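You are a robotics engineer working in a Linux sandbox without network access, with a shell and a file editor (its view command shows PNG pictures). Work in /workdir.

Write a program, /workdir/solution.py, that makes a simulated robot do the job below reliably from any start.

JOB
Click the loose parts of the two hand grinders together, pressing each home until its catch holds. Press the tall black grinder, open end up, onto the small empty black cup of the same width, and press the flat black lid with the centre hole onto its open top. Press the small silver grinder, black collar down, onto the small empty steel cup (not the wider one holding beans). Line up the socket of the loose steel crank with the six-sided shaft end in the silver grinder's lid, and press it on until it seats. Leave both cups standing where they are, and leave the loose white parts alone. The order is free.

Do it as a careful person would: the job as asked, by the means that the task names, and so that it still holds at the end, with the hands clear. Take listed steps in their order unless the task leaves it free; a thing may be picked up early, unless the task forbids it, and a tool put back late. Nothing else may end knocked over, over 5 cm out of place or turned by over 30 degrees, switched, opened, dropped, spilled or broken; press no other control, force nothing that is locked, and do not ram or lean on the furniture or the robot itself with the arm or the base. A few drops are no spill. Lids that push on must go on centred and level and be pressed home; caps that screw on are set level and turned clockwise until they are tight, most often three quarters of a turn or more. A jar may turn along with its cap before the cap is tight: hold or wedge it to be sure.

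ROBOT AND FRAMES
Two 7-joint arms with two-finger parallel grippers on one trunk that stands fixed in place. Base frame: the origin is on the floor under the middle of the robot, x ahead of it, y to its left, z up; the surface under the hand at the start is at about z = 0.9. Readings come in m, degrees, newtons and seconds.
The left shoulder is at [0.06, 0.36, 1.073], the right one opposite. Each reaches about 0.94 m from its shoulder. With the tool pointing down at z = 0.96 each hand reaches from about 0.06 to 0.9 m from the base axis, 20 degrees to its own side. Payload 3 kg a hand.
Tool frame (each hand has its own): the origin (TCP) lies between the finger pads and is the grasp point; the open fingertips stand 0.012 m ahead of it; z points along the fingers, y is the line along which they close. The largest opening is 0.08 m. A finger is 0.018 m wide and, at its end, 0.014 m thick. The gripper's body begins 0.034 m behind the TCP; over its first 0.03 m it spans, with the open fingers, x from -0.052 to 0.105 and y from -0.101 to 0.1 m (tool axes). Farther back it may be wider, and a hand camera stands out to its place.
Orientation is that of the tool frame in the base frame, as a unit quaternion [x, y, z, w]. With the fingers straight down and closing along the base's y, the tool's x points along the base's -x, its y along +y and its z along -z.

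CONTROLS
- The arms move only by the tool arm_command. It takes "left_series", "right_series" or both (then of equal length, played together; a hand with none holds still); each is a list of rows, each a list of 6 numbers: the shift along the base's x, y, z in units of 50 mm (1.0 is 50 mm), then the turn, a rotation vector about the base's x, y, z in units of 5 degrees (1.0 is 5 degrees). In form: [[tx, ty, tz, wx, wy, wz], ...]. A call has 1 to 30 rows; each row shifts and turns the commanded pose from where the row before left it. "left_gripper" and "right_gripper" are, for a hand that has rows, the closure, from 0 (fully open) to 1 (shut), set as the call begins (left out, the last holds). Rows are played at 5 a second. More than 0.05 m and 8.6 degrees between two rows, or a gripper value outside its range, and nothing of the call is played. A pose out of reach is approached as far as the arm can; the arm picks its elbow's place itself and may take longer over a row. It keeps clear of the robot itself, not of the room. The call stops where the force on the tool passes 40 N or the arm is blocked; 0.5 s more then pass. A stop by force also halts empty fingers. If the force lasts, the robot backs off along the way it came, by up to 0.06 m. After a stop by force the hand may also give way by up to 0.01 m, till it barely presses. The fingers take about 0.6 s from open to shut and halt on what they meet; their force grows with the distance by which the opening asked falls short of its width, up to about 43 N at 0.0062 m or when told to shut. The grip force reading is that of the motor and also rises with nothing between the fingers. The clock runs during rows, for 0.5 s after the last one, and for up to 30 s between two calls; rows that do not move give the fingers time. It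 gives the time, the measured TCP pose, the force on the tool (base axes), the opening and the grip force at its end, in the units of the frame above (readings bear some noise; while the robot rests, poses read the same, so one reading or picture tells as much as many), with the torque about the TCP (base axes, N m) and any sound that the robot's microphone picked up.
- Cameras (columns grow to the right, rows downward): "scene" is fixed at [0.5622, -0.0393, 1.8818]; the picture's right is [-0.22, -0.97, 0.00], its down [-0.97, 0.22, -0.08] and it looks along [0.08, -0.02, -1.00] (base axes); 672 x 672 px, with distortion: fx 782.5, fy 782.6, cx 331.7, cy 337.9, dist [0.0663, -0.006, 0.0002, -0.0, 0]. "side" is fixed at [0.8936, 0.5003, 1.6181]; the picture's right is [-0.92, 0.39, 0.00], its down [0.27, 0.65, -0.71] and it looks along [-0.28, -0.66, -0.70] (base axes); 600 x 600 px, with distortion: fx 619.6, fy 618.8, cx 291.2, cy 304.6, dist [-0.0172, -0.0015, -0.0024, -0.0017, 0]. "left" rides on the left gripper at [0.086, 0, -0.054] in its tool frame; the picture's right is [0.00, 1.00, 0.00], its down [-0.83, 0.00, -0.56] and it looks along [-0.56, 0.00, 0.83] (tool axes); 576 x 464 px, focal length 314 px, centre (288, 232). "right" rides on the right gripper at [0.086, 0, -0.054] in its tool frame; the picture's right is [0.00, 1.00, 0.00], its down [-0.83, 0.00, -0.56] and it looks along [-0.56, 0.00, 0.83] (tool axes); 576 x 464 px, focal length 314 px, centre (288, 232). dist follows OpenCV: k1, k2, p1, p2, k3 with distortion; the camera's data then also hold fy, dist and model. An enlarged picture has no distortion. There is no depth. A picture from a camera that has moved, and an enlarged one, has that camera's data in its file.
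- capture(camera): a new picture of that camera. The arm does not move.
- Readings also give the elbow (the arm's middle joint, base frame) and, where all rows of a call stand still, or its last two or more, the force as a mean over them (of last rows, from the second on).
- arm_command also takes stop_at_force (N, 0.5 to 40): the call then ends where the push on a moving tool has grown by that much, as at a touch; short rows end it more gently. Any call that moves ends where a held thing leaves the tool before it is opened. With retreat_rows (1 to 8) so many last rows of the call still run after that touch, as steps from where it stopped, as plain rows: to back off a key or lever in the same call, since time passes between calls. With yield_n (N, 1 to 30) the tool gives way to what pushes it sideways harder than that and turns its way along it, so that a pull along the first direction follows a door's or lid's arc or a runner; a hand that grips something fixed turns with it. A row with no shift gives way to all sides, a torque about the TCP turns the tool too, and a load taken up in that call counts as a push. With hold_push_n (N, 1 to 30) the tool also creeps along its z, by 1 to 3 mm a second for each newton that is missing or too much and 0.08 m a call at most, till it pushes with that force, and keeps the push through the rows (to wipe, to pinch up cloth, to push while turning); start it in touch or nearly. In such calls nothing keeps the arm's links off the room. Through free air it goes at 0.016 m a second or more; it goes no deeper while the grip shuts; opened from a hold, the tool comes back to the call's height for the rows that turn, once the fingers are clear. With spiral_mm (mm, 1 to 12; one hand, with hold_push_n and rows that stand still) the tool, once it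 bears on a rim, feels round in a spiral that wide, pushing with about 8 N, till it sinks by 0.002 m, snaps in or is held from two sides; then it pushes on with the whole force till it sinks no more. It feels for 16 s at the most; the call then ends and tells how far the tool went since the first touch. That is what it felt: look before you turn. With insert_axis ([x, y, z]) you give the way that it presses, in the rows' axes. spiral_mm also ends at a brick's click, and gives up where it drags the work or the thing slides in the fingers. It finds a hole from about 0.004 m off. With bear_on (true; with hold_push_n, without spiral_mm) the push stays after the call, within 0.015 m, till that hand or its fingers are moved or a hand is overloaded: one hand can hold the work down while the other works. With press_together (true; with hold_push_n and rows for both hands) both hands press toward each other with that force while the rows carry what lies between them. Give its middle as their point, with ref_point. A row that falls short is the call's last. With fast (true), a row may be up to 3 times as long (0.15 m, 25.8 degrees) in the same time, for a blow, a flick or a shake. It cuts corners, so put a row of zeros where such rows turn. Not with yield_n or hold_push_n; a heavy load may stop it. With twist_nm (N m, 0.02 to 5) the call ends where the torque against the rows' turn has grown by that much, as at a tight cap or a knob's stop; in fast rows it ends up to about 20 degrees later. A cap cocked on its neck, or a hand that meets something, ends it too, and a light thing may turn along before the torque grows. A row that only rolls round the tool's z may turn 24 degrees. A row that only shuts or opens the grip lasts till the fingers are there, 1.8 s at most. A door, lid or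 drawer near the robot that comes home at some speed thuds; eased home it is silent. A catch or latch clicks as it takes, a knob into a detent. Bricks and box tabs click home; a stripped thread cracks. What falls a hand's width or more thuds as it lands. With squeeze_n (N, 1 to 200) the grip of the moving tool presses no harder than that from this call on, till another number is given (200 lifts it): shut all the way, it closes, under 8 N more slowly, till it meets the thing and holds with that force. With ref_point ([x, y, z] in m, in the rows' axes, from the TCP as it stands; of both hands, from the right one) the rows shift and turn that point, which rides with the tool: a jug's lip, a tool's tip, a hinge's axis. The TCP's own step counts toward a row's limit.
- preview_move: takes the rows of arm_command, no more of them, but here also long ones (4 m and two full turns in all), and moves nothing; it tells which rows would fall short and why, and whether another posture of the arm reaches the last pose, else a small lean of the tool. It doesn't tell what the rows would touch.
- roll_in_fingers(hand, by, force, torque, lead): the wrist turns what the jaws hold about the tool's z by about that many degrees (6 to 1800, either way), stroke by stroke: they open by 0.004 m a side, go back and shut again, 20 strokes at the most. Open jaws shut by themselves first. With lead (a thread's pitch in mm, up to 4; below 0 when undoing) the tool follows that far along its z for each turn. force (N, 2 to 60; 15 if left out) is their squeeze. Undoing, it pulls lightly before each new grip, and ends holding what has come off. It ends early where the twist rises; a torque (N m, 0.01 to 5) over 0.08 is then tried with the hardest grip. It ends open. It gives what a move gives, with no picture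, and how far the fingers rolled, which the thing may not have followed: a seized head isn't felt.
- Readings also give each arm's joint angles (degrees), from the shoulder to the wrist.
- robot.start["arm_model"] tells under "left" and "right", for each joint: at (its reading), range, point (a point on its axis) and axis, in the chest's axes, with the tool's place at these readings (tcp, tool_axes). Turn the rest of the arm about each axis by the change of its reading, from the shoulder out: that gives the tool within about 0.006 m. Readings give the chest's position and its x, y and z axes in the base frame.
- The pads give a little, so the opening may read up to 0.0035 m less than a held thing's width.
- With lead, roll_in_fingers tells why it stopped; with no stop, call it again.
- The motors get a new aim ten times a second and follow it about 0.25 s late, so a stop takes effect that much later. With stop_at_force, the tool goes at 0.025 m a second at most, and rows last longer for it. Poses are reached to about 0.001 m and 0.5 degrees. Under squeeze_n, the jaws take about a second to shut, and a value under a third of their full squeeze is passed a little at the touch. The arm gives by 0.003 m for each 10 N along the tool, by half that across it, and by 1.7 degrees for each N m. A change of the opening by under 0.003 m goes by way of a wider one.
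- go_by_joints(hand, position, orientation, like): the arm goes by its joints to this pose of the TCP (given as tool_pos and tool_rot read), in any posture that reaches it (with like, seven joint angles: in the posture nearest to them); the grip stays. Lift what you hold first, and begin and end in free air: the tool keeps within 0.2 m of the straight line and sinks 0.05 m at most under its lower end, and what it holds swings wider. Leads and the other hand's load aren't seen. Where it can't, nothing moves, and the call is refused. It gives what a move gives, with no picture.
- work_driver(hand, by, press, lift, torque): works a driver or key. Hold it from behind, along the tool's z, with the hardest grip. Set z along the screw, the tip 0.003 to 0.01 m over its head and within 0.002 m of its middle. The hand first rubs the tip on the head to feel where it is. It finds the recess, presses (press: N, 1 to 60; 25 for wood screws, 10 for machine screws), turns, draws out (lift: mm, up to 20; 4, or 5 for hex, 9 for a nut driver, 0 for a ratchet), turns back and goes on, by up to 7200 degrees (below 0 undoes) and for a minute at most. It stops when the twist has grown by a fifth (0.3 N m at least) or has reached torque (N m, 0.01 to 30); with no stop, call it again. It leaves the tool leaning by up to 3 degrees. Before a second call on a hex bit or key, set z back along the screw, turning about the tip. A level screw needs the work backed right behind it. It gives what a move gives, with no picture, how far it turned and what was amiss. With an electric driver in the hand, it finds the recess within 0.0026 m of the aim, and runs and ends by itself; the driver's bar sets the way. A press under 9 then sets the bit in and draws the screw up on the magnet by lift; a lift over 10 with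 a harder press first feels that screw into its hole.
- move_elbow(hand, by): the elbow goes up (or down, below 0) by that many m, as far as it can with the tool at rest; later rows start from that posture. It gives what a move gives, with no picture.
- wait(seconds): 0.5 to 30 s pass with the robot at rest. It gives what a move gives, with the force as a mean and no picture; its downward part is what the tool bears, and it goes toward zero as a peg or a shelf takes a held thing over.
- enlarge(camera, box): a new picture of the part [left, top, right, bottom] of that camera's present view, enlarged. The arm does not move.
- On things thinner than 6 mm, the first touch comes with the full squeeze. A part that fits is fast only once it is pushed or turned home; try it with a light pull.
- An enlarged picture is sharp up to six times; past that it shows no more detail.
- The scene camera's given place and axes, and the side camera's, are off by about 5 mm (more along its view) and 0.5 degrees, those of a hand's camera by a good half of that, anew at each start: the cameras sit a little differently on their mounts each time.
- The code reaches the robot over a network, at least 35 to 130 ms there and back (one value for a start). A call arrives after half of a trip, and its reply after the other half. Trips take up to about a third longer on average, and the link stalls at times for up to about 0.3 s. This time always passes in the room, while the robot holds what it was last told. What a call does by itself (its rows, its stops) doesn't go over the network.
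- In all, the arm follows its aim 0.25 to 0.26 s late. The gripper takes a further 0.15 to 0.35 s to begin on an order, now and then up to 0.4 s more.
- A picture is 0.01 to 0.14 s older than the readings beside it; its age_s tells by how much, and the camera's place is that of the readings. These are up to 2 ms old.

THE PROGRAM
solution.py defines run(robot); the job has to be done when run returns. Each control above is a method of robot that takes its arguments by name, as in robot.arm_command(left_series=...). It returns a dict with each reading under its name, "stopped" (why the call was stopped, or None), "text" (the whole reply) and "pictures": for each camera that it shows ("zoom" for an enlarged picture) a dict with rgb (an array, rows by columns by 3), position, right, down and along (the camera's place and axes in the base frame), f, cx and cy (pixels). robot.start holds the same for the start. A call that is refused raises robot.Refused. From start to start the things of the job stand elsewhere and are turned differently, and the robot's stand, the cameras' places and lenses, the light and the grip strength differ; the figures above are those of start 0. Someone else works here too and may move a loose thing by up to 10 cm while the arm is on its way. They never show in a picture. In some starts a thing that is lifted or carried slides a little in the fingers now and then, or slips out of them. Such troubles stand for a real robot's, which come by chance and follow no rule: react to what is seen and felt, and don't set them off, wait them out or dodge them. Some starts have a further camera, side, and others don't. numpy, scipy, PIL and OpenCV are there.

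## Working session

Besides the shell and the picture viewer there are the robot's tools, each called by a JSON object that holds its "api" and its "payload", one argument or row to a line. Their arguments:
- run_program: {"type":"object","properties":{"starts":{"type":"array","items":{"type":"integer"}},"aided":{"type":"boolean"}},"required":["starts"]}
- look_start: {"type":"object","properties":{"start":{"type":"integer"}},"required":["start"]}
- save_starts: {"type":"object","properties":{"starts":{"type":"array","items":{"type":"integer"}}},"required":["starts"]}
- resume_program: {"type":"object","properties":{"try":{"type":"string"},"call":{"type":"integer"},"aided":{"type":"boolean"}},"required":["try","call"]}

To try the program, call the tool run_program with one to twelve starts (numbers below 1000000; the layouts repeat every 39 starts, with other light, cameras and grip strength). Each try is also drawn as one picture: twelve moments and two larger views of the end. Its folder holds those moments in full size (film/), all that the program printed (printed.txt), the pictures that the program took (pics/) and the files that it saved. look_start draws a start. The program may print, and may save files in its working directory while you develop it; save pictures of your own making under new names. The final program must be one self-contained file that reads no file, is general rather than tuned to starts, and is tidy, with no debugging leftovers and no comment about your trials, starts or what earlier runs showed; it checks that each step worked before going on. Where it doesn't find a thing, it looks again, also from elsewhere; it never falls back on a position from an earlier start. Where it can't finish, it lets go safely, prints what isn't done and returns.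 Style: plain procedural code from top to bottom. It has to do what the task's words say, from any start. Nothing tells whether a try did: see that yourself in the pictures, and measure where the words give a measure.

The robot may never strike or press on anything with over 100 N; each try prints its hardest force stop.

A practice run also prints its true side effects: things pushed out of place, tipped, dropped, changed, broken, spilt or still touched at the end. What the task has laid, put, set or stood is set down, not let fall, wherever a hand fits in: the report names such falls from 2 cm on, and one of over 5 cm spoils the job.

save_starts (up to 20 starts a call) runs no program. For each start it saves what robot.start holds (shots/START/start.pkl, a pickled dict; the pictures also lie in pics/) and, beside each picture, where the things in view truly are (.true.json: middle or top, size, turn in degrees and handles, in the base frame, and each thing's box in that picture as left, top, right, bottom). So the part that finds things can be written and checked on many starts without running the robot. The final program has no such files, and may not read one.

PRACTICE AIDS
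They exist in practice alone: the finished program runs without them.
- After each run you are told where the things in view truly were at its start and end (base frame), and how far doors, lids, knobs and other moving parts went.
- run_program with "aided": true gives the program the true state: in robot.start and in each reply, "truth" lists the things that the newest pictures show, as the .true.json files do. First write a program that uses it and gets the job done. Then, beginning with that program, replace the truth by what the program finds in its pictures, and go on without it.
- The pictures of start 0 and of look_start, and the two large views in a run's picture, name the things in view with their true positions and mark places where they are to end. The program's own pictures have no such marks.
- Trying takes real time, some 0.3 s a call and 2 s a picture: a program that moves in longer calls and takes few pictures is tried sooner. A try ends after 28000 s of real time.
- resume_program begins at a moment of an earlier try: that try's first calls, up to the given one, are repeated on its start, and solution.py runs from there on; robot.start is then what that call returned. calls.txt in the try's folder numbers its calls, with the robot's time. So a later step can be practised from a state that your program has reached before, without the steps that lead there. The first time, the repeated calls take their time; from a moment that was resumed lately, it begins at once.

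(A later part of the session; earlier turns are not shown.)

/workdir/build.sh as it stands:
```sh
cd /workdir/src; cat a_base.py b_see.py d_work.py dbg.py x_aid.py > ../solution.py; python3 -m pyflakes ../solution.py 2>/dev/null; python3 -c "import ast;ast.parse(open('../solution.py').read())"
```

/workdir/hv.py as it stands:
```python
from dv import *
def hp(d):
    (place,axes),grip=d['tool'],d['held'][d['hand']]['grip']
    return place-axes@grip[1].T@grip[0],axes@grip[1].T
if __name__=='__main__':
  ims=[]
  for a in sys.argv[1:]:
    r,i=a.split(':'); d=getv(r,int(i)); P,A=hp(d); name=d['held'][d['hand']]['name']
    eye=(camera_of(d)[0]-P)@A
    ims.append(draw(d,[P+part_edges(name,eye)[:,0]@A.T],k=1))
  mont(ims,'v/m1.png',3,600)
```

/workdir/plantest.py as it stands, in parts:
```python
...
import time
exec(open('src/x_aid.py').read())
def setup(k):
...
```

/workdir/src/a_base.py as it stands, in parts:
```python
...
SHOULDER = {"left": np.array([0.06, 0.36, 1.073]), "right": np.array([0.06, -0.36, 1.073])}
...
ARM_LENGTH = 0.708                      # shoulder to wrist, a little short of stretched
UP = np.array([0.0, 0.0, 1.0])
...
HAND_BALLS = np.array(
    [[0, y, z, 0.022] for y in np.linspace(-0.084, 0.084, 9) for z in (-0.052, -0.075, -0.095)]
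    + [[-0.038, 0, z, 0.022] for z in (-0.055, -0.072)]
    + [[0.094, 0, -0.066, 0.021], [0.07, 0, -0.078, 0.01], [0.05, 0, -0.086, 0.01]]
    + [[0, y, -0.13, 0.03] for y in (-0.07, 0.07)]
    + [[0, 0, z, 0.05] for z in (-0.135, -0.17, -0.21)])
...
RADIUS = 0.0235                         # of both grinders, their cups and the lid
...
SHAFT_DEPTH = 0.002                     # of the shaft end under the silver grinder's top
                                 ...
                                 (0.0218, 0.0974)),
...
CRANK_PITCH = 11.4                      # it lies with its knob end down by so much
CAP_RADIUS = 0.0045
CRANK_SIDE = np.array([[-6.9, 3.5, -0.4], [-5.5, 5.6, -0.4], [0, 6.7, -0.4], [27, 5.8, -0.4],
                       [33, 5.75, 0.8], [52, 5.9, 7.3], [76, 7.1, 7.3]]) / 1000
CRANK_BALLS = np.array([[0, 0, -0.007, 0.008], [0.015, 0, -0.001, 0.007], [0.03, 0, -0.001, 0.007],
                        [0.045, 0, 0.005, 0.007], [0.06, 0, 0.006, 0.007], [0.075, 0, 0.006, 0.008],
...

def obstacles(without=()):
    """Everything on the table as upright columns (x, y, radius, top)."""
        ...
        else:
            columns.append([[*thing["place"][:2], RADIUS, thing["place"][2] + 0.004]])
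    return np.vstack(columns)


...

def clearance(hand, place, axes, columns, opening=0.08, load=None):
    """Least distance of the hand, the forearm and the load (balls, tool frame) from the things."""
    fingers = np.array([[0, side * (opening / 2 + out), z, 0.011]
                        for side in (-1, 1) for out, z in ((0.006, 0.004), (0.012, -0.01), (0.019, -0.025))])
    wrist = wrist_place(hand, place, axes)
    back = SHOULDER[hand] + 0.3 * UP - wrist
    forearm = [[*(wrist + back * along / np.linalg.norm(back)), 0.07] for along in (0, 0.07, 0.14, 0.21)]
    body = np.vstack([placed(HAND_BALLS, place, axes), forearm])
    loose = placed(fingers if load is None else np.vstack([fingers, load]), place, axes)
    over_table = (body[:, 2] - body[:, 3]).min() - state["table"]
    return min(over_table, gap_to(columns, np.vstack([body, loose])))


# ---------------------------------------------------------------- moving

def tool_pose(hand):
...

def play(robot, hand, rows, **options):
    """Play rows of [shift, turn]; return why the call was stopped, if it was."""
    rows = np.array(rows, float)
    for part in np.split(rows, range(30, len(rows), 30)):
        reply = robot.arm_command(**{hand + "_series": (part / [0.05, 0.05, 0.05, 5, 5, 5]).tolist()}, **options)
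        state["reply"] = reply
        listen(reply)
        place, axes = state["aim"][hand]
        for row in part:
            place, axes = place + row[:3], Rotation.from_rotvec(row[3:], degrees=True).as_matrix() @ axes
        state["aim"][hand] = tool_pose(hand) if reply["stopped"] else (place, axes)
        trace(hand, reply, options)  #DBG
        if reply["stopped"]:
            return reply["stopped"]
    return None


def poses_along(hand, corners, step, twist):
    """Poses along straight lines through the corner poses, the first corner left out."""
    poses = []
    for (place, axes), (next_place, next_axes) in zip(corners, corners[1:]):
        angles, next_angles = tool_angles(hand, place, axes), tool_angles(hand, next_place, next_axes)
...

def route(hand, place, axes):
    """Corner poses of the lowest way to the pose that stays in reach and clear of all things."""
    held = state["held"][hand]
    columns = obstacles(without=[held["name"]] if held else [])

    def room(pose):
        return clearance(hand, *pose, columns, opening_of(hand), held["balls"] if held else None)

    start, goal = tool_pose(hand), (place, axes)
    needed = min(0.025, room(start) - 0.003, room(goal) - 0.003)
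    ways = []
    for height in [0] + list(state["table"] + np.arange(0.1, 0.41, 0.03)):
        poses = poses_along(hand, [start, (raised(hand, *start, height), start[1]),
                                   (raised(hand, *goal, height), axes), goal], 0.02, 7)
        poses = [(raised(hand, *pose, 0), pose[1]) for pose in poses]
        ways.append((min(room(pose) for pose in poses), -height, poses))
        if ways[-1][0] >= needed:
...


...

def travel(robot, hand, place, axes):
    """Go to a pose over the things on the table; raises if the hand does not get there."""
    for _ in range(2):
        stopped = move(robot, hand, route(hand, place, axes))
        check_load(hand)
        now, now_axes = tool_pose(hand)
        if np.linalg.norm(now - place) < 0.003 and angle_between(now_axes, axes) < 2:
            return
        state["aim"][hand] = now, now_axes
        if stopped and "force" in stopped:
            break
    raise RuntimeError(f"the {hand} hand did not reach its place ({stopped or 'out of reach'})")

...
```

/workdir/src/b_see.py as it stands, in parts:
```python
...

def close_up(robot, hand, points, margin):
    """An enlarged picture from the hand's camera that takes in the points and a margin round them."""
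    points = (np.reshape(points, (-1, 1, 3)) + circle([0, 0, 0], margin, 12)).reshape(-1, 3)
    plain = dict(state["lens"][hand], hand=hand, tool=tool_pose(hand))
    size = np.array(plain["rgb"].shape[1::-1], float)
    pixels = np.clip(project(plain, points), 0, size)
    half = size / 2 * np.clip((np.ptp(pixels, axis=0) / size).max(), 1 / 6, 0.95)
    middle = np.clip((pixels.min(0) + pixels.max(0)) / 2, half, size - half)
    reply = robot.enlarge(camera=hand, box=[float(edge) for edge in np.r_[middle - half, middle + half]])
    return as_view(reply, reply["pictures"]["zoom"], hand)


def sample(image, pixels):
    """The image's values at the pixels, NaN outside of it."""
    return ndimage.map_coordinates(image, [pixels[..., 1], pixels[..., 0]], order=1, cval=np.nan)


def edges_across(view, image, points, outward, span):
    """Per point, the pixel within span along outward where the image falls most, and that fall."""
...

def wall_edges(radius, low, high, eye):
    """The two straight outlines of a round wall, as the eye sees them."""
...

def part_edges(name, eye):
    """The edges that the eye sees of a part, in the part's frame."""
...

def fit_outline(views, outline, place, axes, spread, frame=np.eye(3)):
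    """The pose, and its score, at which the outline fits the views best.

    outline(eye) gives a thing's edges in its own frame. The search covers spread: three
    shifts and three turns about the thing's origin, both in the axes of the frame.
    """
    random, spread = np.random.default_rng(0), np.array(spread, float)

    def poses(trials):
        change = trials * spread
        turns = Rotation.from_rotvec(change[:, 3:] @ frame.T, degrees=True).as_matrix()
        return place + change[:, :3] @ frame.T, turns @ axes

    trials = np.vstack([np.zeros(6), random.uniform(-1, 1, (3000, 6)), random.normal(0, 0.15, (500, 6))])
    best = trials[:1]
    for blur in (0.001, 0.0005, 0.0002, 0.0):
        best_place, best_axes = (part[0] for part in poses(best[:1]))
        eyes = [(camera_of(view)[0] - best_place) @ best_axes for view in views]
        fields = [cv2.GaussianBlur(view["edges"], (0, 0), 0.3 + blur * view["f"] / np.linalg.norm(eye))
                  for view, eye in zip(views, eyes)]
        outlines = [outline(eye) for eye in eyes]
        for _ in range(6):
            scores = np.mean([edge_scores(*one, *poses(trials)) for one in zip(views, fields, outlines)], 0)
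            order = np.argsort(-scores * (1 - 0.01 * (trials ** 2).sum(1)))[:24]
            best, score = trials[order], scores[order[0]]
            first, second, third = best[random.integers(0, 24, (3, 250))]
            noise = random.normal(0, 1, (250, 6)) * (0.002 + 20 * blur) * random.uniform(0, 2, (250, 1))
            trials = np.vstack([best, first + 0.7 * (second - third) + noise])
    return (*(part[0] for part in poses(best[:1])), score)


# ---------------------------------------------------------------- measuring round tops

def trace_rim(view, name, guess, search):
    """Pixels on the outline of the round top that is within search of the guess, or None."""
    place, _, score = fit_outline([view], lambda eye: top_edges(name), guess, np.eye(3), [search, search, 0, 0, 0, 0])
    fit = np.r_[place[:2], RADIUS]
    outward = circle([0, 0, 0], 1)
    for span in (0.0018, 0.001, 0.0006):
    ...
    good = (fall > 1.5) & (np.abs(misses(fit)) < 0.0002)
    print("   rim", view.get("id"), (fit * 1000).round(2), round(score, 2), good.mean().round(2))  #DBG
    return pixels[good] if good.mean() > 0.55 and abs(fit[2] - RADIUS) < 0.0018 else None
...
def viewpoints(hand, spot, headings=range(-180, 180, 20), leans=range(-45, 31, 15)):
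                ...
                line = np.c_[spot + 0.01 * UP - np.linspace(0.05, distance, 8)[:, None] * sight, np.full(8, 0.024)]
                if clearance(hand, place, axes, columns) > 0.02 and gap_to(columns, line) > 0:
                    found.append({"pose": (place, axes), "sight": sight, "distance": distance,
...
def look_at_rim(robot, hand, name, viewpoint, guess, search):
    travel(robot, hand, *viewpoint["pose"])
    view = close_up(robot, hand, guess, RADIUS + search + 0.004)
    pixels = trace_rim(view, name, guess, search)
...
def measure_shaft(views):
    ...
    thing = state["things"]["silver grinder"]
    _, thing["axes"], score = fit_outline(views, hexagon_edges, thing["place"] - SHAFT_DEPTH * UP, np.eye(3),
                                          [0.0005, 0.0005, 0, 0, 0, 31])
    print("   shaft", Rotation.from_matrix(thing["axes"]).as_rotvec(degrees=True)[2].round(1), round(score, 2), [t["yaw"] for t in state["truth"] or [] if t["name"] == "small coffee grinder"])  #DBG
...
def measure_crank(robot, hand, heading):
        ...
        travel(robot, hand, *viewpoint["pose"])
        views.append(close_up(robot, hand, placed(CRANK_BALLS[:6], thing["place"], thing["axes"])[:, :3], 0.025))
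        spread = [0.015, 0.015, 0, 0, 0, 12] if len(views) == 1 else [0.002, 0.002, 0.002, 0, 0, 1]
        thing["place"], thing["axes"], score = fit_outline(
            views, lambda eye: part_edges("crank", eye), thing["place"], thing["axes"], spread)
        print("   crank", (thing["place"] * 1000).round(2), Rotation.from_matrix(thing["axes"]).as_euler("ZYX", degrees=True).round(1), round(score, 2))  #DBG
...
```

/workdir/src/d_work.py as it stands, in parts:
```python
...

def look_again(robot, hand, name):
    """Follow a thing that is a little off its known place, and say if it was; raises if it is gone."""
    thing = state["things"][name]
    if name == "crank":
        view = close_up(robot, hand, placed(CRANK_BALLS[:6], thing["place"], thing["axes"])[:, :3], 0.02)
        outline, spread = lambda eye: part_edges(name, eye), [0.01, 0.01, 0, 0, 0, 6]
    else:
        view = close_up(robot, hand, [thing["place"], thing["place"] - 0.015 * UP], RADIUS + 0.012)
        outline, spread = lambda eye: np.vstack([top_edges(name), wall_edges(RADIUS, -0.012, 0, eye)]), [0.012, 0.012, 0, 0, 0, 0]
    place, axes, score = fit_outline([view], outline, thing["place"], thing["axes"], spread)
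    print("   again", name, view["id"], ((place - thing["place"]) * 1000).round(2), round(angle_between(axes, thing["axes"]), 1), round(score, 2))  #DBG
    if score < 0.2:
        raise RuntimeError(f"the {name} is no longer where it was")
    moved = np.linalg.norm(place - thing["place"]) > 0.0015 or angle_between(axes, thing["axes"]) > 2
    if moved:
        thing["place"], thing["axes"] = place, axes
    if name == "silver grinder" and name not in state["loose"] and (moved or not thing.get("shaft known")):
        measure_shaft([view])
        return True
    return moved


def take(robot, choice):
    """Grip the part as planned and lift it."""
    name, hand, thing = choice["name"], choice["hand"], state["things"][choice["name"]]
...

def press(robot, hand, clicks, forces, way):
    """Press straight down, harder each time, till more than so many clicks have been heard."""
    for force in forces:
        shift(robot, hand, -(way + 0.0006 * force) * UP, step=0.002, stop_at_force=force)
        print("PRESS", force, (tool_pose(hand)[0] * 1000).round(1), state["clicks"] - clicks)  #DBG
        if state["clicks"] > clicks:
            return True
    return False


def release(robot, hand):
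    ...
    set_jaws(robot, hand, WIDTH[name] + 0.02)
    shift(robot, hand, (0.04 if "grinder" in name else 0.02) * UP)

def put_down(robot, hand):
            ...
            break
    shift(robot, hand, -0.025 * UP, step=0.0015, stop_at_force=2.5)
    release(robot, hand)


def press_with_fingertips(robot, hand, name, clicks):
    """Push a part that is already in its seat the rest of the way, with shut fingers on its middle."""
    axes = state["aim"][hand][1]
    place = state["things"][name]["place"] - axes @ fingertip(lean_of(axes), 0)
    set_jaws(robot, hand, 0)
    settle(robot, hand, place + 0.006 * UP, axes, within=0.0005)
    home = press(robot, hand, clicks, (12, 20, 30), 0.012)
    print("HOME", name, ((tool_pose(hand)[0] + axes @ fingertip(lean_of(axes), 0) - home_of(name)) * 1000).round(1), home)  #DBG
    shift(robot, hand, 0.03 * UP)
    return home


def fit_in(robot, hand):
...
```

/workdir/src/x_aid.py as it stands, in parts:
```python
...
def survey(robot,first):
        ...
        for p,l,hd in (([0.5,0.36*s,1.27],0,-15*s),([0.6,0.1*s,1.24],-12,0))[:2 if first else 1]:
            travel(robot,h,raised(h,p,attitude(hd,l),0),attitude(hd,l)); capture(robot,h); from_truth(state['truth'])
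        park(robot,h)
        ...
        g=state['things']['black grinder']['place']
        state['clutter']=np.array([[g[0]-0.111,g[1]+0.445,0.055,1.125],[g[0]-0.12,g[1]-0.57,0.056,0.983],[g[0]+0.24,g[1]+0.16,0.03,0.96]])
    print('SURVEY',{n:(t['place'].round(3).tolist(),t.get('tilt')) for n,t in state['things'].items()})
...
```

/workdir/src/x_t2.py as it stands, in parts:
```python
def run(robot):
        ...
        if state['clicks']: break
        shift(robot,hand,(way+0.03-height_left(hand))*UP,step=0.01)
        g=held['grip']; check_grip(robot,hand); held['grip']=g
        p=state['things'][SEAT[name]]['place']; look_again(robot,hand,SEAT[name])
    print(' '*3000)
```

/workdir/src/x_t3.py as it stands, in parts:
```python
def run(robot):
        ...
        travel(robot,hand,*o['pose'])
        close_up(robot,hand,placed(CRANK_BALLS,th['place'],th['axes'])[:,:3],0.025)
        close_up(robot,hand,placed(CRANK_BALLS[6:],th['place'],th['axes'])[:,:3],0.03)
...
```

View /workdir/v/m1.png

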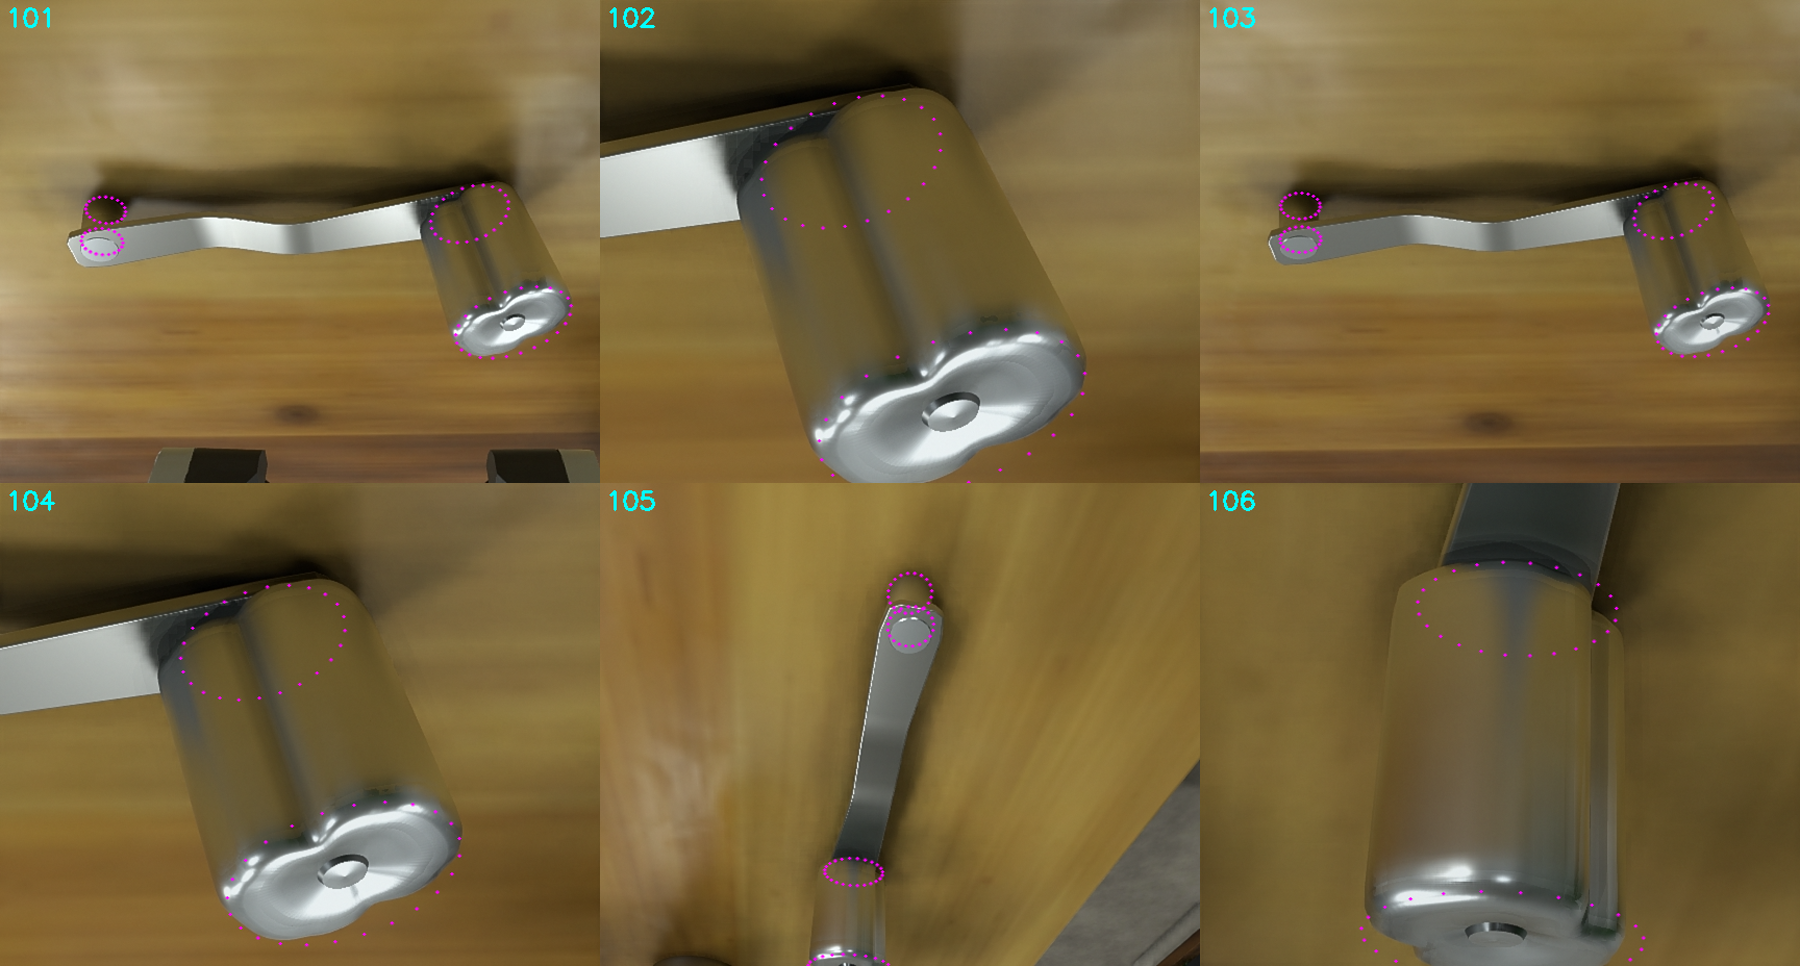

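```bash
cd /workdir && cp -r src src_old1 && python3 - <<'EOF'
import re
def sub(path,old,new,count=1):
    s=open(path).read()
    assert old in s,(path,old[:60])
    open(path,'w').write(s.replace(old,new,count))
def redef(path,name,new):
    s=open(path).read()
    m=re.search(r'^def '+name+r'\(.*?(?=^\S|\Z)',s,re.S|re.M)
    # body runs to the next top-level statement
    start=m.start(); end=re.search(r'\n\n\n(?=\S)|\Z',s[start:]).start()+start
    open(path,'w').write(s[:start]+new.strip('\n')+(s[end:] if end<len(s) else '\n'))
open('ed.py','w').write('''import re
def sub(path,old,new,count=1):
    s=open(path).read()
    assert old in s,(path,old[:60])
    open(path,'w').write(s.replace(old,new,count))
def redef(path,name,new):
    s=open(path).read()
    start=re.search(r'^def '+name+r'\\(',s,re.M).start()
    end=re.search(r'\\n\\n\\n(?=\\S)|\\Z',s[start:]).start()+start
    if new.strip(): s=s[:start]+new.strip('\\n')+(s[end:] if end<len(s) else '\\n')
    else: s=s[:start]+s[end:].lstrip('\\n')
    open(path,'w').write(s)
A,B,C,D,E=['/workdir/src/'+n+'.py' for n in ('a_base','b_see','c_find','d_work','e_run')]
''')
from ed import *
sub(A,'thing["place"][2] + 0.004]])','thing["place"][2] + 0.007]])')
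redef(A,'clearance','''
def clearance(hand, place, axes, columns, opening=0.08, load=None):
    """Least distance of the hand, the forearm and the load (balls, tool frame) from the things."""
    fingers = np.array([[0, side * (opening / 2 + out), z, 0.011]
                        for side in (-1, 1) for out, z in ((0.006, 0.004), (0.012, -0.01), (0.019, -0.025))])
    wrist = wrist_place(hand, place, axes)
    back = SHOULDER[hand] + 0.25 * UP - wrist
    bulge = 0.075 * np.cross(place - 0.207 * axes[:, 2] - wrist, axes[:, 2]) / 0.088
    forearm = [[*(wrist + aside + back * along / np.linalg.norm(back)), 0.07]
               for along in (0, 0.07, 0.14, 0.21) for aside in (0, bulge)]
    body = np.vstack([placed(HAND_BALLS, place, axes), forearm])
    loose = placed(fingers if load is None else np.vstack([fingers, load]), place, axes)
    over_table = (body[:, 2] - body[:, 3]).min() - state["table"]
    return min(over_table, gap_to(columns, np.vstack([body, loose])))
''')
redef(A,'play','''
def play(robot, hand, rows, **options):
    """Play rows of [shift, turn] and keep track of the pose commanded; return why they were stopped, if so."""
    rows = np.array(rows, float)
    for part in np.split(rows, range(30, len(rows), 30)):
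        reply = robot.arm_command(**{hand + "_series": (part / [0.05, 0.05, 0.05, 5, 5, 5]).tolist()}, **options)
        state["reply"], stopped = reply, reply["stopped"]
        listen(reply)
        place, axes = state["aim"][hand]
        for row in part:
            place, axes = place + row[:3], Rotation.from_rotvec(row[3:], degrees=True).as_matrix() @ axes
        if stopped and "changed by" not in stopped:
            place, axes = tool_pose(hand)
        elif stopped or "hold_push_n" in options:   # only moves straight down end at a touch
            place = np.r_[place[:2], tool_pose(hand)[0][2]]
        state["aim"][hand] = place, axes
        trace(hand, reply, options)  #DBG
        if stopped:
            return stopped
    return None
''')
redef(A,'move','''
def move(robot, hand, corners, step=0.035):
    """Move along straight lines through the corner poses; the last row is short, so that it ends true."""
    last, rows = state["aim"][hand], []
    for pose in poses_along(hand, [last] + corners, step, 7.5):
        rows.append(np.r_[pose[0] - last[0], Rotation.from_matrix(pose[1] @ last[1].T).as_rotvec(degrees=True)])
        last = pose
    return play(robot, hand, rows[:-1] + [0.85 * rows[-1], 0.15 * rows[-1], np.zeros(6)])
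''')
redef(A,'shift','''
def lift(robot, hand, height):
    place, axes = state["aim"][hand]
    move(robot, hand, [(place + height * UP, axes)], step=0.01)


def lower(robot, hand, way, force, step=0.002):
    """Go straight down till the push has grown by the force; say whether it has."""
    count = int(way / step) + 1
    return bool(play(robot, hand, [[0, 0, -way / count, 0, 0, 0]] * count, stop_at_force=force))


def creep(robot, hand, way):
    """Sink with a light push till the tool bears on something; say whether it does within the way."""
    top = tool_pose(hand)[0][2]
    while tool_pose(hand)[0][2] > top - way:
        height = tool_pose(hand)[0][2]
        play(robot, hand, [np.zeros(6)] * 6, hold_push_n=3, insert_axis=[0, 0, -1])
        check_load(hand)
        if height - tool_pose(hand)[0][2] < 0.004:
            return True
    return False
''')
redef(A,'settle','''
def settle(robot, hand, place, axes, point=np.zeros(3)):
    """Go to the pose, again and again, till a point of the tool truly stands over its place."""
    move(robot, hand, [(place, axes)], step=0.01)
    trim = np.zeros(3)
    for _ in range(6):
        now, now_axes = tool_pose(hand)
        aim = place + (axes - now_axes) @ point
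        if np.linalg.norm((now - aim)[:2]) < 0.0004:
            return
        trim -= 0.25 * (now - aim)
        move(robot, hand, [(aim + trim + 0.003 * UP, axes), (aim + trim, axes)], step=0.01)
''')
redef(A,'route','''
def route(hand, place, axes):
    """Corner poses of the lowest way to the pose: straight up, across in free air and straight down."""
    held = state["held"][hand]
    columns, load = obstacles(), held["balls"] if held else None
    start, goal, ways = state["aim"][hand], (place, axes), []
    for height in [0, *(state["table"] + np.arange(0.1, 0.41, 0.03))]:
        up, down = ((np.r_[end[0][:2], max(end[0][2], height)], end[1]) for end in (start, goal))
        legs = [[(within_reach(hand, *pose), pose[1]) for pose in poses_along(hand, leg, 0.02, 7)]
                for leg in ([start, up], [up, down], [down, goal])]
        room = min(clearance(hand, *pose, columns, opening_of(hand), load) for pose in legs[0][-1:] + legs[1])
        ways.append((room, sum(legs, [])))
        if room > 0.025:
            break
    return thinned(hand, start, max(ways, key=lambda way: way[0])[1])
''')
redef(A,'raised','''
def within_reach(hand, place, axes):
    """The place, drawn towards the shoulder as far as the arm's length asks."""
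    inward = (SHOULDER[hand] - place) * [1, 1, 0]
    for _ in range(40):
        if stretch(hand, place, axes) < ARM_LENGTH:
            break
        place = place + 0.005 * inward / np.linalg.norm(inward)
    return place
''')
redef(A,'travel','''
def travel(robot, hand, place, axes):
    """Go to a pose over the things on the table; raises if the hand does not get there."""
    stopped = move(robot, hand, route(hand, place, axes))
    check_load(hand)
    now, now_axes = tool_pose(hand)
    if stopped or np.linalg.norm(now - place) > 0.005 or angle_between(now_axes, axes) > 2:
        if angle_between(now_axes, state["aim"][hand][1]) > 2 or np.linalg.norm(now - state["aim"][hand][0]) > 0.005:
            state["aim"][hand] = now, now_axes
        raise RuntimeError(f"the {hand} hand did not reach its place ({stopped or 'out of reach'})")
''')
EOF
grep -h "stopped in row" runs/0{09,10}*/printed.txt | sed 's/.*stopped in row [0-9]* ([a-z]* hand)//; s/[0-9.]\+/N/g' | cut -c1-330 | sort | uniq -c | sort -rn | head; grep -h -A1 -B1 "out of reach" runs/009_start0/printed.txt | cut -c1-400 | head -5;  grep -h -B3 "out of reach" runs/010_start11/printed.txt | cut -c1-400 | head -5
```

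```text
     66 : the force on the tool changed by as much as was asked; the commanded pose now lies on the row's line, as far along as the tool got 
     16 : the force on the tool changed by as much as was asked; the commanded pose now lies on the row's line, as far along as the tool got ['stops so far: N, the hardest at N N']
      8 : the arm was blocked (forearm on something outside); the commanded pose is now the measured one ['the right forearm leant on something, up to N N', 'hardest press of base, trunk or arm so far: N N', 'stops so far: N']
      5 : the arm was blocked (forearm on something outside); the commanded pose is now the measured one)
      4 : the force on the tool changed by as much as was asked; the commanded pose now lies on the row's line, as far along as the tool got ['heard: snap']
      2 : the force on the tool passed its limit at N N (the readings are from after the stop); the commanded pose is now the measured one)
      2 : the force on the tool passed its limit at N N (the readings are from after the stop); the commanded pose is now the measured one ['stops so far: N, the hardest at N N']
      1 : the held thing left the tool; the commanded pose is now the measured one ['stops so far: N, the hardest at N N']
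      1 : the force on the tool changed by as much as was asked; the commanded pose now lies on the row's lin ['heard: snap']
      1 : the force on the tool changed by as much as was asked; the commanded pose now lies on the row's lin 
14.7 l 0.5794 0.1261 1.2807 [ 0.4 -0.  21.8] F 0.3 -0.6 -0.6 T -0.01 0.02 0.0 g 0.0802   
ERR the left hand did not reach its place (out of reach)
17.7 l 0.3799 0.3588 1.2499 [-0.3  0.2  0.5] F -0.4 0.1 0.2 T -0.04 0.0 -0.01 g 0.0802   
FEEL black grinder [ 1.1 -0.9  0. ] [ 1.4 -0.7 14.7]
457.6 l 0.8744 0.1707 1.0325 [-11.9  -0.5 -40.8] F 3.7 -3.6 23.4 T -0.4 0.12 0.08 g 0.0465 e [ 1.1 -2.4 18. ]   ['stops so far: 1, the hardest at 48 N']
459.0 l 0.8722 0.1752 0.9968 [-12.4   1.1 -38.6] F 0.3 0.0 0.5 T 0.05 0.06 -0.02 g 0.0464 e [ -1.1   2.1 -17.7]   ['stops so far: 1, the hardest at 48 N']
ERR the left hand did not reach its place (out of reach)
```

```bash
cd /workdir && python3 - <<'EOF'
from ed import *
redef(A,'travel','''
def travel(robot, hand, place, axes):
    """Go to a pose over the things on the table; raises if the hand does not get there."""
    for _ in range(2):
        stopped = move(robot, hand, route(hand, place, axes))
        check_load(hand)
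        if stopped:
            raise RuntimeError(f"the {hand} hand was stopped on its way: {stopped}")
        now, now_axes = tool_pose(hand)
        if np.linalg.norm(now - place) < 0.005 and angle_between(now_axes, axes) < 2:
            return
        state["aim"][hand] = now, now_axes
    raise RuntimeError(f"the {hand} hand did not reach its place")
''')
sub(A,'''def obstacles(without=()):''','''def obstacles(without=()):''')
sub(A,'CAP_RADIUS = 0.0045\n','CAP_RADIUS = 0.0045\nSOCKET_RADIUS = 0.005\n')
sub(A,'CRANK_BALLS = np.array(','''CRANK_RIDGES = np.array([[-6.9, 3.5, -2.8], [83, 5, 10.5], [83, 5, 43.5]]) / 1000   # ends of edges across it
CRANK_BALLS = np.array(''')
redef(B,'close_up','''
def close_up(robot, hand, points, margin):
    """An enlarged picture from the hand's camera that takes in the points and a margin round them."""
    points = (np.reshape(points, (-1, 1, 3)) + margin * np.vstack([np.eye(3), -np.eye(3)])).reshape(-1, 3)
    plain = dict(state["lens"][hand], hand=hand, tool=tool_pose(hand))
    size = np.array(plain["rgb"].shape[1::-1], float)
    pixels = np.clip(project(plain, points), 0, size)
    half = size / 2 * np.clip((np.ptp(pixels, axis=0) / size).max(), 1 / 6, 0.95)
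    middle = np.clip((pixels.min(0) + pixels.max(0)) / 2, half, size - half)
    reply = robot.enlarge(camera=hand, box=[float(edge) for edge in np.r_[middle - half, middle + half]])
    return as_view(reply, reply["pictures"]["zoom"], hand)


def close_up_of(robot, hand, outline, place, axes, margin):
    """An enlarged picture of a thing that is thought to have that pose."""
    eye = (camera_of({"hand": hand, "tool": tool_pose(hand)})[0] - place) @ axes
    return close_up(robot, hand, place + outline(eye)[:, 0] @ axes.T, margin)
''')
sub(B,'view = close_up(robot, hand, guess, RADIUS + search + 0.004)','view = close_up(robot, hand, circle(guess, RADIUS, 12), search + 0.004)')
redef(B,'part_edges','''
def crank_edges(eye):
    sides = np.vstack([(CRANK_SIDE * [1, -1, 1])[::-1], CRANK_SIDE])
    edges = [ring_edges(CAP_RADIUS, 0, 30), line_edges(sides[3:-3], 0.0015),
             line_edges(sides[:4], 0.004), line_edges(sides[-4:], 0.004)]
    if eye[2] < -eye[0]:   # from low behind, the socket's wall and the knob's ends show
        edges += [wall_edges(SOCKET_RADIUS, -TIP["crank"], -0.005, eye, 0.0015),
                  ring_edges(SOCKET_RADIUS, -TIP["crank"], 36, eye)]
        edges += [line_edges([end * [1, -1, 1], end], 0.001) for end in CRANK_RIDGES]
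    edges = np.vstack(edges)
    sight = (edges[:, 0] - eye) / np.linalg.norm(edges[:, 0] - eye, axis=1, keepdims=True)
    return edges[np.abs((sight * edges[:, 1]).sum(1)) < 0.98]


def edges_of(name, eye):
    """The edges that the eye sees of a thing, in the thing's frame."""
    if name == "crank":
        return crank_edges(eye)
    edges = [ring_edges(radius, -depth, 64, eye) for radius, depth in SIDE_RINGS.get(name, ())]
    if "grinder" in name:
        return np.vstack(edges + [wall_edges(RADIUS, -RISE[name], -0.03, eye), ring_edges(RADIUS, 0, 64, eye)])
    return np.vstack(edges + [top_edges(name)])
''')
redef(B,'wall_edges','''
def wall_edges(radius, low, high, eye, step=0.004):
    """The two straight outlines of a round wall, as the eye sees them."""
    ahead, aside = np.arctan2(eye[1], eye[0]), np.arccos(radius / max(np.linalg.norm(eye[:2]), radius))
    feet = [radius * np.array([np.cos(angle), np.sin(angle), 0]) for angle in (ahead - aside, ahead + aside)]
    return np.vstack([line_edges([foot + low * UP, foot + high * UP], step) for foot in feet])
''')
redef(B,'fit_outline','''
def fit_outline(views, outline, place, axes, spread, frame=np.eye(3)):
    """The pose, and its score, at which the outline fits the views best.

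    outline(eye) gives a thing's edges in its own frame. The search covers spread: three
    shifts and three turns about the thing's origin, both in the axes of the frame.
    """
    random, spread = np.random.default_rng(0), np.array(spread, float)
    eyes = [(camera_of(view)[0] - place) @ axes for view in views]
    outlines = [outline(eye) for eye in eyes]
    fields = {blur: [cv2.GaussianBlur(view["edges"], (0, 0), 0.3 + blur * view["f"] / np.linalg.norm(eye))
                     for view, eye in zip(views, eyes)] for blur in (0.0008, 0.0004, 0.0002, 0.0)}

    def poses(trials):
        change = trials * spread
        turns = Rotation.from_rotvec(change[:, 3:] @ frame.T, degrees=True).as_matrix()
        return place + change[:, :3] @ frame.T, turns @ axes

    def worth(trials, blur):
        scores = np.mean([edge_scores(*one, *poses(trials)) for one in zip(views, fields[blur], outlines)], 0)
        return scores * (1 - 0.01 * (trials ** 2).sum(1))

    def refined(trials):
        for blur in np.repeat(list(fields), 5):
            best = trials[np.argsort(-worth(trials, blur))[:20]]
            first, second, third = best[random.integers(0, len(best), (3, 200))]
            noise = random.normal(0, 1, (200, 6)) * (0.002 + 20 * blur) * random.uniform(0, 2, (200, 1))
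            trials = np.vstack([best, first + 0.7 * (second - third) + noise * (spread > 0)])
        return best[0]

    found = [refined(random.normal(0, 0.05, (200, 6)) * (spread > 0))]
    trials = random.uniform(-1, 1, (3000, 6)) * (spread > 0)
    trials = trials[np.argsort(-worth(trials, max(fields)))]
    for _ in range(3):
        near = np.linalg.norm((trials - trials[:1]) * spread, axis=1, ord=None) < 0   # placeholder
        found.append(refined(trials[near]))
    return None
''')
EOF
```

```text
(no output)
```

```bash
cd /workdir && python3 - <<'EOF'
from ed import *
redef(B,'fit_outline','''
def fit_outline(views, outline, place, axes, spread, frame=np.eye(3)):
    """The pose at which the outline fits the views best, its score, and the score of the pose given.

    outline(eye) gives a thing's edges in its own frame. The search covers spread: three
    shifts and three turns about the thing's origin, both in the axes of the frame.
    """
    random, spread = np.random.default_rng(0), np.array(spread, float)
    eyes = [(camera_of(view)[0] - place) @ axes for view in views]
    outlines = [outline(eye) for eye in eyes]
    fields = {blur: [cv2.GaussianBlur(view["edges"], (0, 0), 0.3 + blur * view["f"] / np.linalg.norm(eye))
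                     for view, eye in zip(views, eyes)] for blur in (0.0008, 0.0004, 0.0002, 0.0)}

    def poses(trials):
        change = trials * spread
        turns = Rotation.from_rotvec(change[:, 3:] @ frame.T, degrees=True).as_matrix()
        return place + change[:, :3] @ frame.T, turns @ axes

    def worth(trials, blur):
        scores = np.mean([edge_scores(*one, *poses(trials)) for one in zip(views, fields[blur], outlines)], 0)
        return scores * (1 - 0.01 * (trials ** 2).sum(1))

    def refined(trials):
        for blur in np.repeat(list(fields), 5):
            best = trials[np.argsort(-worth(trials, blur))[:20]]
            first, second, third = best[random.integers(0, len(best), (3, 150))]
            noise = random.normal(0, 1, (150, 6)) * (0.002 + 20 * blur) * random.uniform(0, 2, (150, 1))
            trials = np.vstack([best, first + 0.7 * (second - third) + noise * (spread > 0)])
        return best[0]

    found = [np.zeros(6), refined(random.normal(0, 0.05, (200, 6)) * (spread > 0))]
    trials = random.uniform(-1, 1, (3000, 6)) * (spread > 0)
    trials = trials[np.argsort(-worth(trials, max(fields)))]
    while len(found) < 5 and len(trials):
        near = np.linalg.norm((trials - trials[0]) * spread / np.repeat([0.004, 8], 3), axis=1) < 1
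        found.append(refined(trials[near]))
        trials = trials[~near]
    scores = worth(np.array(found), 0.0)
    places, turns = poses(np.array(found))
    return places[scores.argmax()], turns[scores.argmax()], scores.max(), scores[0]
''')
sub(B,'place, _, score = fit_outline([view], lambda eye: top_edges(name), guess, np.eye(3), [search, search, 0, 0, 0, 0])',
      'place = fit_outline([view], lambda eye: top_edges(name), guess, np.eye(3), [search, search, 0, 0, 0, 0])[0]')
sub(B,'(fit * 1000).round(2), round(score, 2), good','(fit * 1000).round(2), good')
sub(B,'_, thing["axes"], score = fit_outline(views, hexagon_edges, thing["place"] - SHAFT_DEPTH * UP, np.eye(3),\n                                          [0.0005, 0.0005, 0, 0, 0, 31])',
      '_, thing["axes"], score, _ = fit_outline(views, hexagon_edges, thing["place"] - SHAFT_DEPTH * UP, np.eye(3),\n                                             [0.0005, 0.0005, 0, 0, 0, 31])')
sub(B,'''        views.append(close_up(robot, hand, placed(CRANK_BALLS[:6], thing["place"], thing["axes"])[:, :3], 0.025))
''','''        views.append(close_up_of(robot, hand, crank_edges, thing["place"], thing["axes"], 0.018))
''')
sub(B,'''thing["place"], thing["axes"], score = fit_outline(
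            views, lambda eye: part_edges("crank", eye), thing["place"], thing["axes"], spread)''','''thing["place"], thing["axes"], score, _ = fit_outline(views, crank_edges, thing["place"], thing["axes"], spread)''')

redef(D,'look_again','''
def look_again(robot, hand, name):
    """Follow a thing that is a little off its known place, and say if it was; raises if it is gone."""
    thing = state["things"][name]

    def outline(eye):
        if name in state["loose"]:
            return edges_of(name, eye)
        return np.vstack([top_edges(name), wall_edges(RADIUS, -0.012, 0, eye)])

    view = close_up_of(robot, hand, outline, thing["place"], thing["axes"], 0.012)
    place, axes, score, stay = fit_outline([view], outline, thing["place"], thing["axes"],
                                           [0.012, 0.012, 0, 0, 0, 6 * (name == "crank")])
    print("   again", name, view["id"], ((place - thing["place"]) * 1000).round(2), round(angle_between(axes, thing["axes"]), 1), round(score, 2), round(stay, 2))  #DBG
    if score < 0.2:
        raise RuntimeError(f"the {name} is no longer where it was")
    moved = np.linalg.norm(place - thing["place"]) > (0.003 if name in state["loose"] else 0.0013) and stay < 0.6 * score
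    if moved:
        thing["place"], thing["axes"] = place, axes
    if name == "silver grinder" and name not in state["loose"] and (moved or not thing.get("shaft known")):
        measure_shaft([view])
        return True
    return moved
''')
redef(D,'take','''
def grasp(robot, hand, name, grip, axes, aside=None):
    """Close the jaws on the part below them, which is turned as the axes say, and lift it."""
    thing = state["things"][name]
    place, tool_axes = tool_for(grip, thing["place"], axes)
    if lower(robot, hand, tool_pose(hand)[0][2] - place[2] - 0.003, 6, step=0.005):
        raise RuntimeError(f"the fingers met something on their way to the {name}")
    settle(robot, hand, place, tool_axes)
    set_jaws(robot, hand, 0)
    if abs(opening_of(hand) - WIDTH[name]) > 0.003:
        set_jaws(robot, hand, WIDTH[name] + 0.02)
        raise RuntimeError(f"the jaws did not close on the {name}")
    place, tool_axes = grip_on(tool_pose(hand), thing["place"], axes)
    grip = place * [1, 0, 1], attitude(0, lean_of(tool_axes))
    held = {"name": name, "grip": grip, "balls": load_of(name, grip), "aside": aside, "skew": (np.zeros(3), np.eye(3))}
    state["held"][hand] = held
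    del state["things"][name]
    place, axes, _, _ = fit_held(robot, hand, 0.001, 1)
    held["skew"] = grip_on((place, axes), *held_pose(hand))
    lift(robot, hand, 0.03)
    check_load(hand)


def take(robot, choice):
    """Go over the part, see that it is still there, and take it up as planned."""
    name, hand = choice["name"], choice["hand"]
    place, axes = tool_for(choice["grip"], state["things"][name]["place"], choice["pick"])
    travel(robot, hand, place + 0.045 * UP, axes)
    set_jaws(robot, hand, WIDTH[name] + 0.02)
    if look_again(robot, hand, name):
        raise RuntimeError(f"the {name} has moved")
    grasp(robot, hand, name, choice["grip"], choice["pick"], choice["aside"])
''')
redef(D,'check_grip','''
def fit_held(robot, hand, slide, tilt):
    """Fit the held part's outline, skewed as the camera saw it when it was taken, to a new picture."""
    held = state["held"][hand]
    (place, axes), (skew_place, skew_axes) = held_pose(hand), held["skew"]

    def outline(eye):
        return edges_of(held["name"], eye) @ skew_axes.T + [skew_place, np.zeros(3)]

    view = close_up_of(robot, hand, outline, place, axes, slide + 0.002)
    fit = fit_outline([view], outline, place, axes, [slide, 0.0003, slide, 0.2, tilt, 0.2], tool_pose(hand)[1])
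    slide = fit[0] - TIP[held["name"]] * fit[1][:, 2] - place + TIP[held["name"]] * axes[:, 2]  #DBG
    print("   grip", held["name"], view["id"], "tip", (slide @ axes * 1000).round(2), "turn", Rotation.from_matrix(axes.T @ fit[1]).as_rotvec(degrees=True).round(1), round(fit[2], 2), round(fit[3], 2), true_grip(hand))  #DBG
    return fit


def check_grip(robot, hand):
    """See how the part sits in the fingers; if it has slid, take its new grip and return True."""
    held = state["held"][hand]
    place, axes, score, stay = fit_held(robot, hand, 0.01, 15)
    if stay > 0.8 * score:
        return False
    print("SLID")  #DBG
    held["grip"] = grip_on(tool_pose(hand), place, axes)
    held["balls"] = load_of(held["name"], held["grip"])
    return True
''')
redef(D,'feel_in','''
def tip_offset(hand):
    """Where the held part's leading end is against its place at home."""
    name, (place, axes) = state["held"][hand]["name"], held_pose(hand)
    return place - TIP[name] * (axes[:, 2] - UP) - home_of(name)


def feel_in(robot, hand, axes, clicks):
    """Sink the part into its seat and say whether it went in.

    Each landing on the rim makes that spot an unlikely place for the opening, and the
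    next try goes where the opening is then most likely to be.
    """
    held = state["held"][hand]
    name, grip = held["name"], held["grip"]
    way = TIP[name] - RISE[name]
    tip = (-TIP[name] * UP - grip[0]) @ grip[1]
    spots = level_grid([-0.003, -0.003], [0.00305, 0.00305], 0, 0.0001)
    odds, above = (1 + (spots ** 2).sum(2) / 0.0007 ** 2) ** -2, way + 0.004
    for _ in range(14):
        aim = spots.reshape(-1, 3)[ndimage.gaussian_filter(odds, 4).argmax()]
        settle(robot, hand, *tool_for(grip, home_of(name) + aim + above * UP, axes), point=tip)
        if not creep(robot, hand, above + 0.006):
            raise RuntimeError(f"the {name} found no seat under it")
        landing = tip_offset(hand)
        print("FEEL", name, (aim * 1000).round(1), (landing * 1000).round(1))  #DBG
        if state["clicks"] > clicks or landing[2] < 0.6 * way:
            return True
        odds *= 1 - 0.85 * np.exp(-(np.linalg.norm((spots - landing)[..., :2], axis=2) / 0.0006) ** 4)
        above = max(landing[2], way - 0.001) + 0.0025
        lift(robot, hand, 0.003)
    return False
''')
redef(D,'height_left','')
redef(D,'press','''
def press(robot, hand, clicks, forces, way):
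    """Press straight down, harder each time, till more than so many clicks have been heard."""
    for force in forces:
        if state["clicks"] == clicks:
            lower(robot, hand, way + 0.0006 * force, force)
            print("PRESS", force, (tool_pose(hand)[0] * 1000).round(1), state["clicks"] - clicks)  #DBG
    return state["clicks"] > clicks
''')
sub(D,'shift(robot, hand, (0.04 if "grinder" in name else 0.02) * UP)','lift(robot, hand, 0.04 if "grinder" in name else 0.02)')
sub(D,'''    shift(robot, hand, -0.025 * UP, step=0.0015, stop_at_force=2.5)
''','''    creep(robot, hand, 0.03)
''')
redef(D,'press_with_fingertips','''
def press_with_fingertips(robot, hand, name, clicks):
    """Push a part that is already in its seat the rest of the way, with shut fingers on its middle."""
    axes = state["aim"][hand][1]
    place = state["things"][name]["place"] - axes @ fingertip(lean_of(axes), 0)
    set_jaws(robot, hand, 0)
    settle(robot, hand, place + 0.006 * UP, axes)
    home = press(robot, hand, clicks, (12, 20, 30), 0.012)
    print("HOME", name, ((tool_pose(hand)[0] + axes @ fingertip(lean_of(axes), 0) - home_of(name)) * 1000).round(1), home)  #DBG
    lift(robot, hand, 0.03)
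    return home
''')
redef(D,'fit_in','''
def press_home(robot, hand, axes, clicks):
    """Press the part that has entered its seat and let it go; if it does not click, hold it again."""
    name, grip = state["held"][hand]["name"], state["held"][hand]["grip"]
    if press(robot, hand, clicks, (12, 20, 30) if "grinder" in name else (8,), 0.008):
        release(robot, hand)
        return True
    print("LEFT", name, (tip_offset(hand) * 1000).round(1))  #DBG
    if "grinder" in name or tip_offset(hand)[2] > 0.5 * (TIP[name] - RISE[name]):
        return False
    release(robot, hand)
    if press_with_fingertips(robot, hand, name, clicks):
        return True
    set_jaws(robot, hand, WIDTH[name] + 0.02)
    grasp(robot, hand, name, grip, axes)
    return False


def fit_in(robot, hand):
    """Bring the held part to its seat and press it in till its catch clicks."""
    name = state["held"][hand]["name"]
    for _ in range(3):
        axes, clicks = bring(robot, hand), state["clicks"]
        if feel_in(robot, hand, axes, clicks) and press_home(robot, hand, axes, clicks):
            state["things"][name]["place"][2] = home_of(name)[2]
            state["loose"].remove(name)
            print("DONE", name)  #DBG
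            return
        lift(robot, hand, 0.025)
    put_down(robot, hand)
    raise RuntimeError(f"the {name} did not go home")
''')
sub('src/x_aid.py','raised(h,p,attitude(hd,l),0)','within_reach(h,np.array(p),attitude(hd,l))')
sub('src/x_aid.py','[g[0]+0.24,g[1]+0.16,0.03,0.96]]','[g[0]+0.24,g[1]+0.16,0.03,0.96],[g[0]+0.133,g[1]-0.106,0.022,0.92],[g[0]+0.13,g[1]-0.16,0.03,0.91],[g[0]+0.18,g[1]+0.35,0.09,0.92]]')
sub('hv.py','part_edges','edges_of')
EOF
grep -n "shift(\|height_left\|part_edges\|raised(" src/[abd]_*.py; sh build.sh; cat plantest.py | head -40
```

```text
from dv import *
import time
exec(open('src/x_aid.py').read())
def setup(k):
    state.update(mount={h:np.zeros(6) for h in HANDS},table=0.9,things={},held={h:None for h in HANDS},loose=set(SEAT))
    for f in glob.glob(f'shots/{k}/**/*.true.json',recursive=True):
        t=json.load(open(f)); from_truth(t if isinstance(t,list) else t.get('things'))
    T=state['things']
    g=T['black grinder']['place'] if 'black grinder' in T else T['silver grinder']['place']+[0.02,0.26,0]
    for n,o in (('black grinder',(0,0)),('silver grinder',(-.02,-.26)),('lid',(-.04,.27)),('crank',(-.15,-.188))):
        T.setdefault(n,{'place':np.array([g[0]+o[0],g[1]+o[1],0.9+HEIGHT[n]]),'axes':turn('ZY',[90,11.4]) if n=='crank' else np.eye(3)})
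    state['clutter']=np.array([[g[0]-0.111,g[1]+0.445,0.055,1.125],[g[0]-0.12,g[1]-0.57,0.056,0.983],[g[0]+0.24,g[1]+0.16,0.03,0.96]])
    state['ground']=[t['place'][:2] for t in T.values()]
    return len(T)==6
if __name__=='__main__':
  for k in range(20):
    if not setup(k): print(k,'missing'); continue
    out=[]; t=time.time()
    try:
        while state['loose']:
            c=next_choice(); n=c['name']; out.append(f"{n[:6]} {c['hand'][0]} {lean_of(c['grip'][1]):.0f} ({c['cost']:.0f})")
            if c['aside'] is not None: state['things'][n]={'place':c['aside'],'axes':c['put']}; out.append('ASIDE %s'%c['aside'].round(2)); continue
            state['things'][n]={'place':home_of(n),'axes':np.eye(3) if n!='crank' else c['put']}; state['loose'].remove(n)
    except RuntimeError as e: out.append(str(e))
    print(k,' | '.join(out),round(time.time()-t))
```

```bash
cd /workdir && timeout 550 python3 plantest.py
```

```text
0 black  r 25 (10) | lid l -15 (68) | silver r 5 (2) | crank r 10 (7) 4
1 black  l 30 (13) | silver r 5 (2) | lid l -20 (17) | crank r -0 (2) 5
2 black  l 35 (20) | silver r 30 (13) | lid l -30 (31) | crank r 30 (17) 4
3 black  l 15 (7) | lid l -20 (14) | silver r -0 (0) | crank r -0 (2) 5
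4 black  l 15 (7) | lid l -35 (56) | silver r 35 (14) | crank r 30 (19) 3
5 black  l 10 (4) | lid l -30 (20) | silver r 10 (4) | crank r 15 (8) 4
6 black  l 5 (2) | lid l -20 (12) | silver r -0 (2) | crank r -0 (3) 6
7 black  l 30 (12) | silver r 5 (2) | lid l -20 (14) | crank r -5 (5) 5
8 black  l 10 (5) | lid l -30 (19) | silver r 5 (2) | crank r 10 (6) 5
9 black  r 20 (10) | lid l -20 (13) | silver r -0 (0) | crank r -0 (3) 5
10 black  l 30 (12) | lid l -20 (12) | silver r 5 (2) | crank r -5 (5) 4
11 crank r -5 (5) | ASIDE [ 0.68 -0.16  0.92] | black  l 35 (19) | lid l -30 (27) | silver r -0 (0) | crank r -0 (0) 24
12 lid l -20 (55) | ASIDE [ 0.67 -0.12  0.91] | black  l 5 (2) | lid l 10 (6) | silver r 5 (3) | crank r 10 (6) 36
13 black  l 25 (10) | lid l -30 (18) | silver r -0 (0) | crank r -0 (3) 5
14 black  r -0 (1) | lid l -20 (12) | silver r 35 (24) | crank r 35 (32) 6
15 black  l 35 (24) | lid l -35 (44) | silver r -0 (0) | crank r -0 (3) 4
16 lid l -15 (38) | ASIDE [0.65 0.05 0.91] | black  l 15 (7) | lid l -5 (3) | silver r -0 (0) | crank r -15 (8) 33
17 black  l 15 (7) | lid l -25 (20) | silver r 15 (6) | crank r 15 (10) 5
18 black  l 5 (2) | lid l -20 (10) | silver r -0 (0) | crank r -10 (35) 6
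19 black  r 20 (8) | lid l -30 (68) | silver r -0 (0) | crank r -0 (2) 5
```

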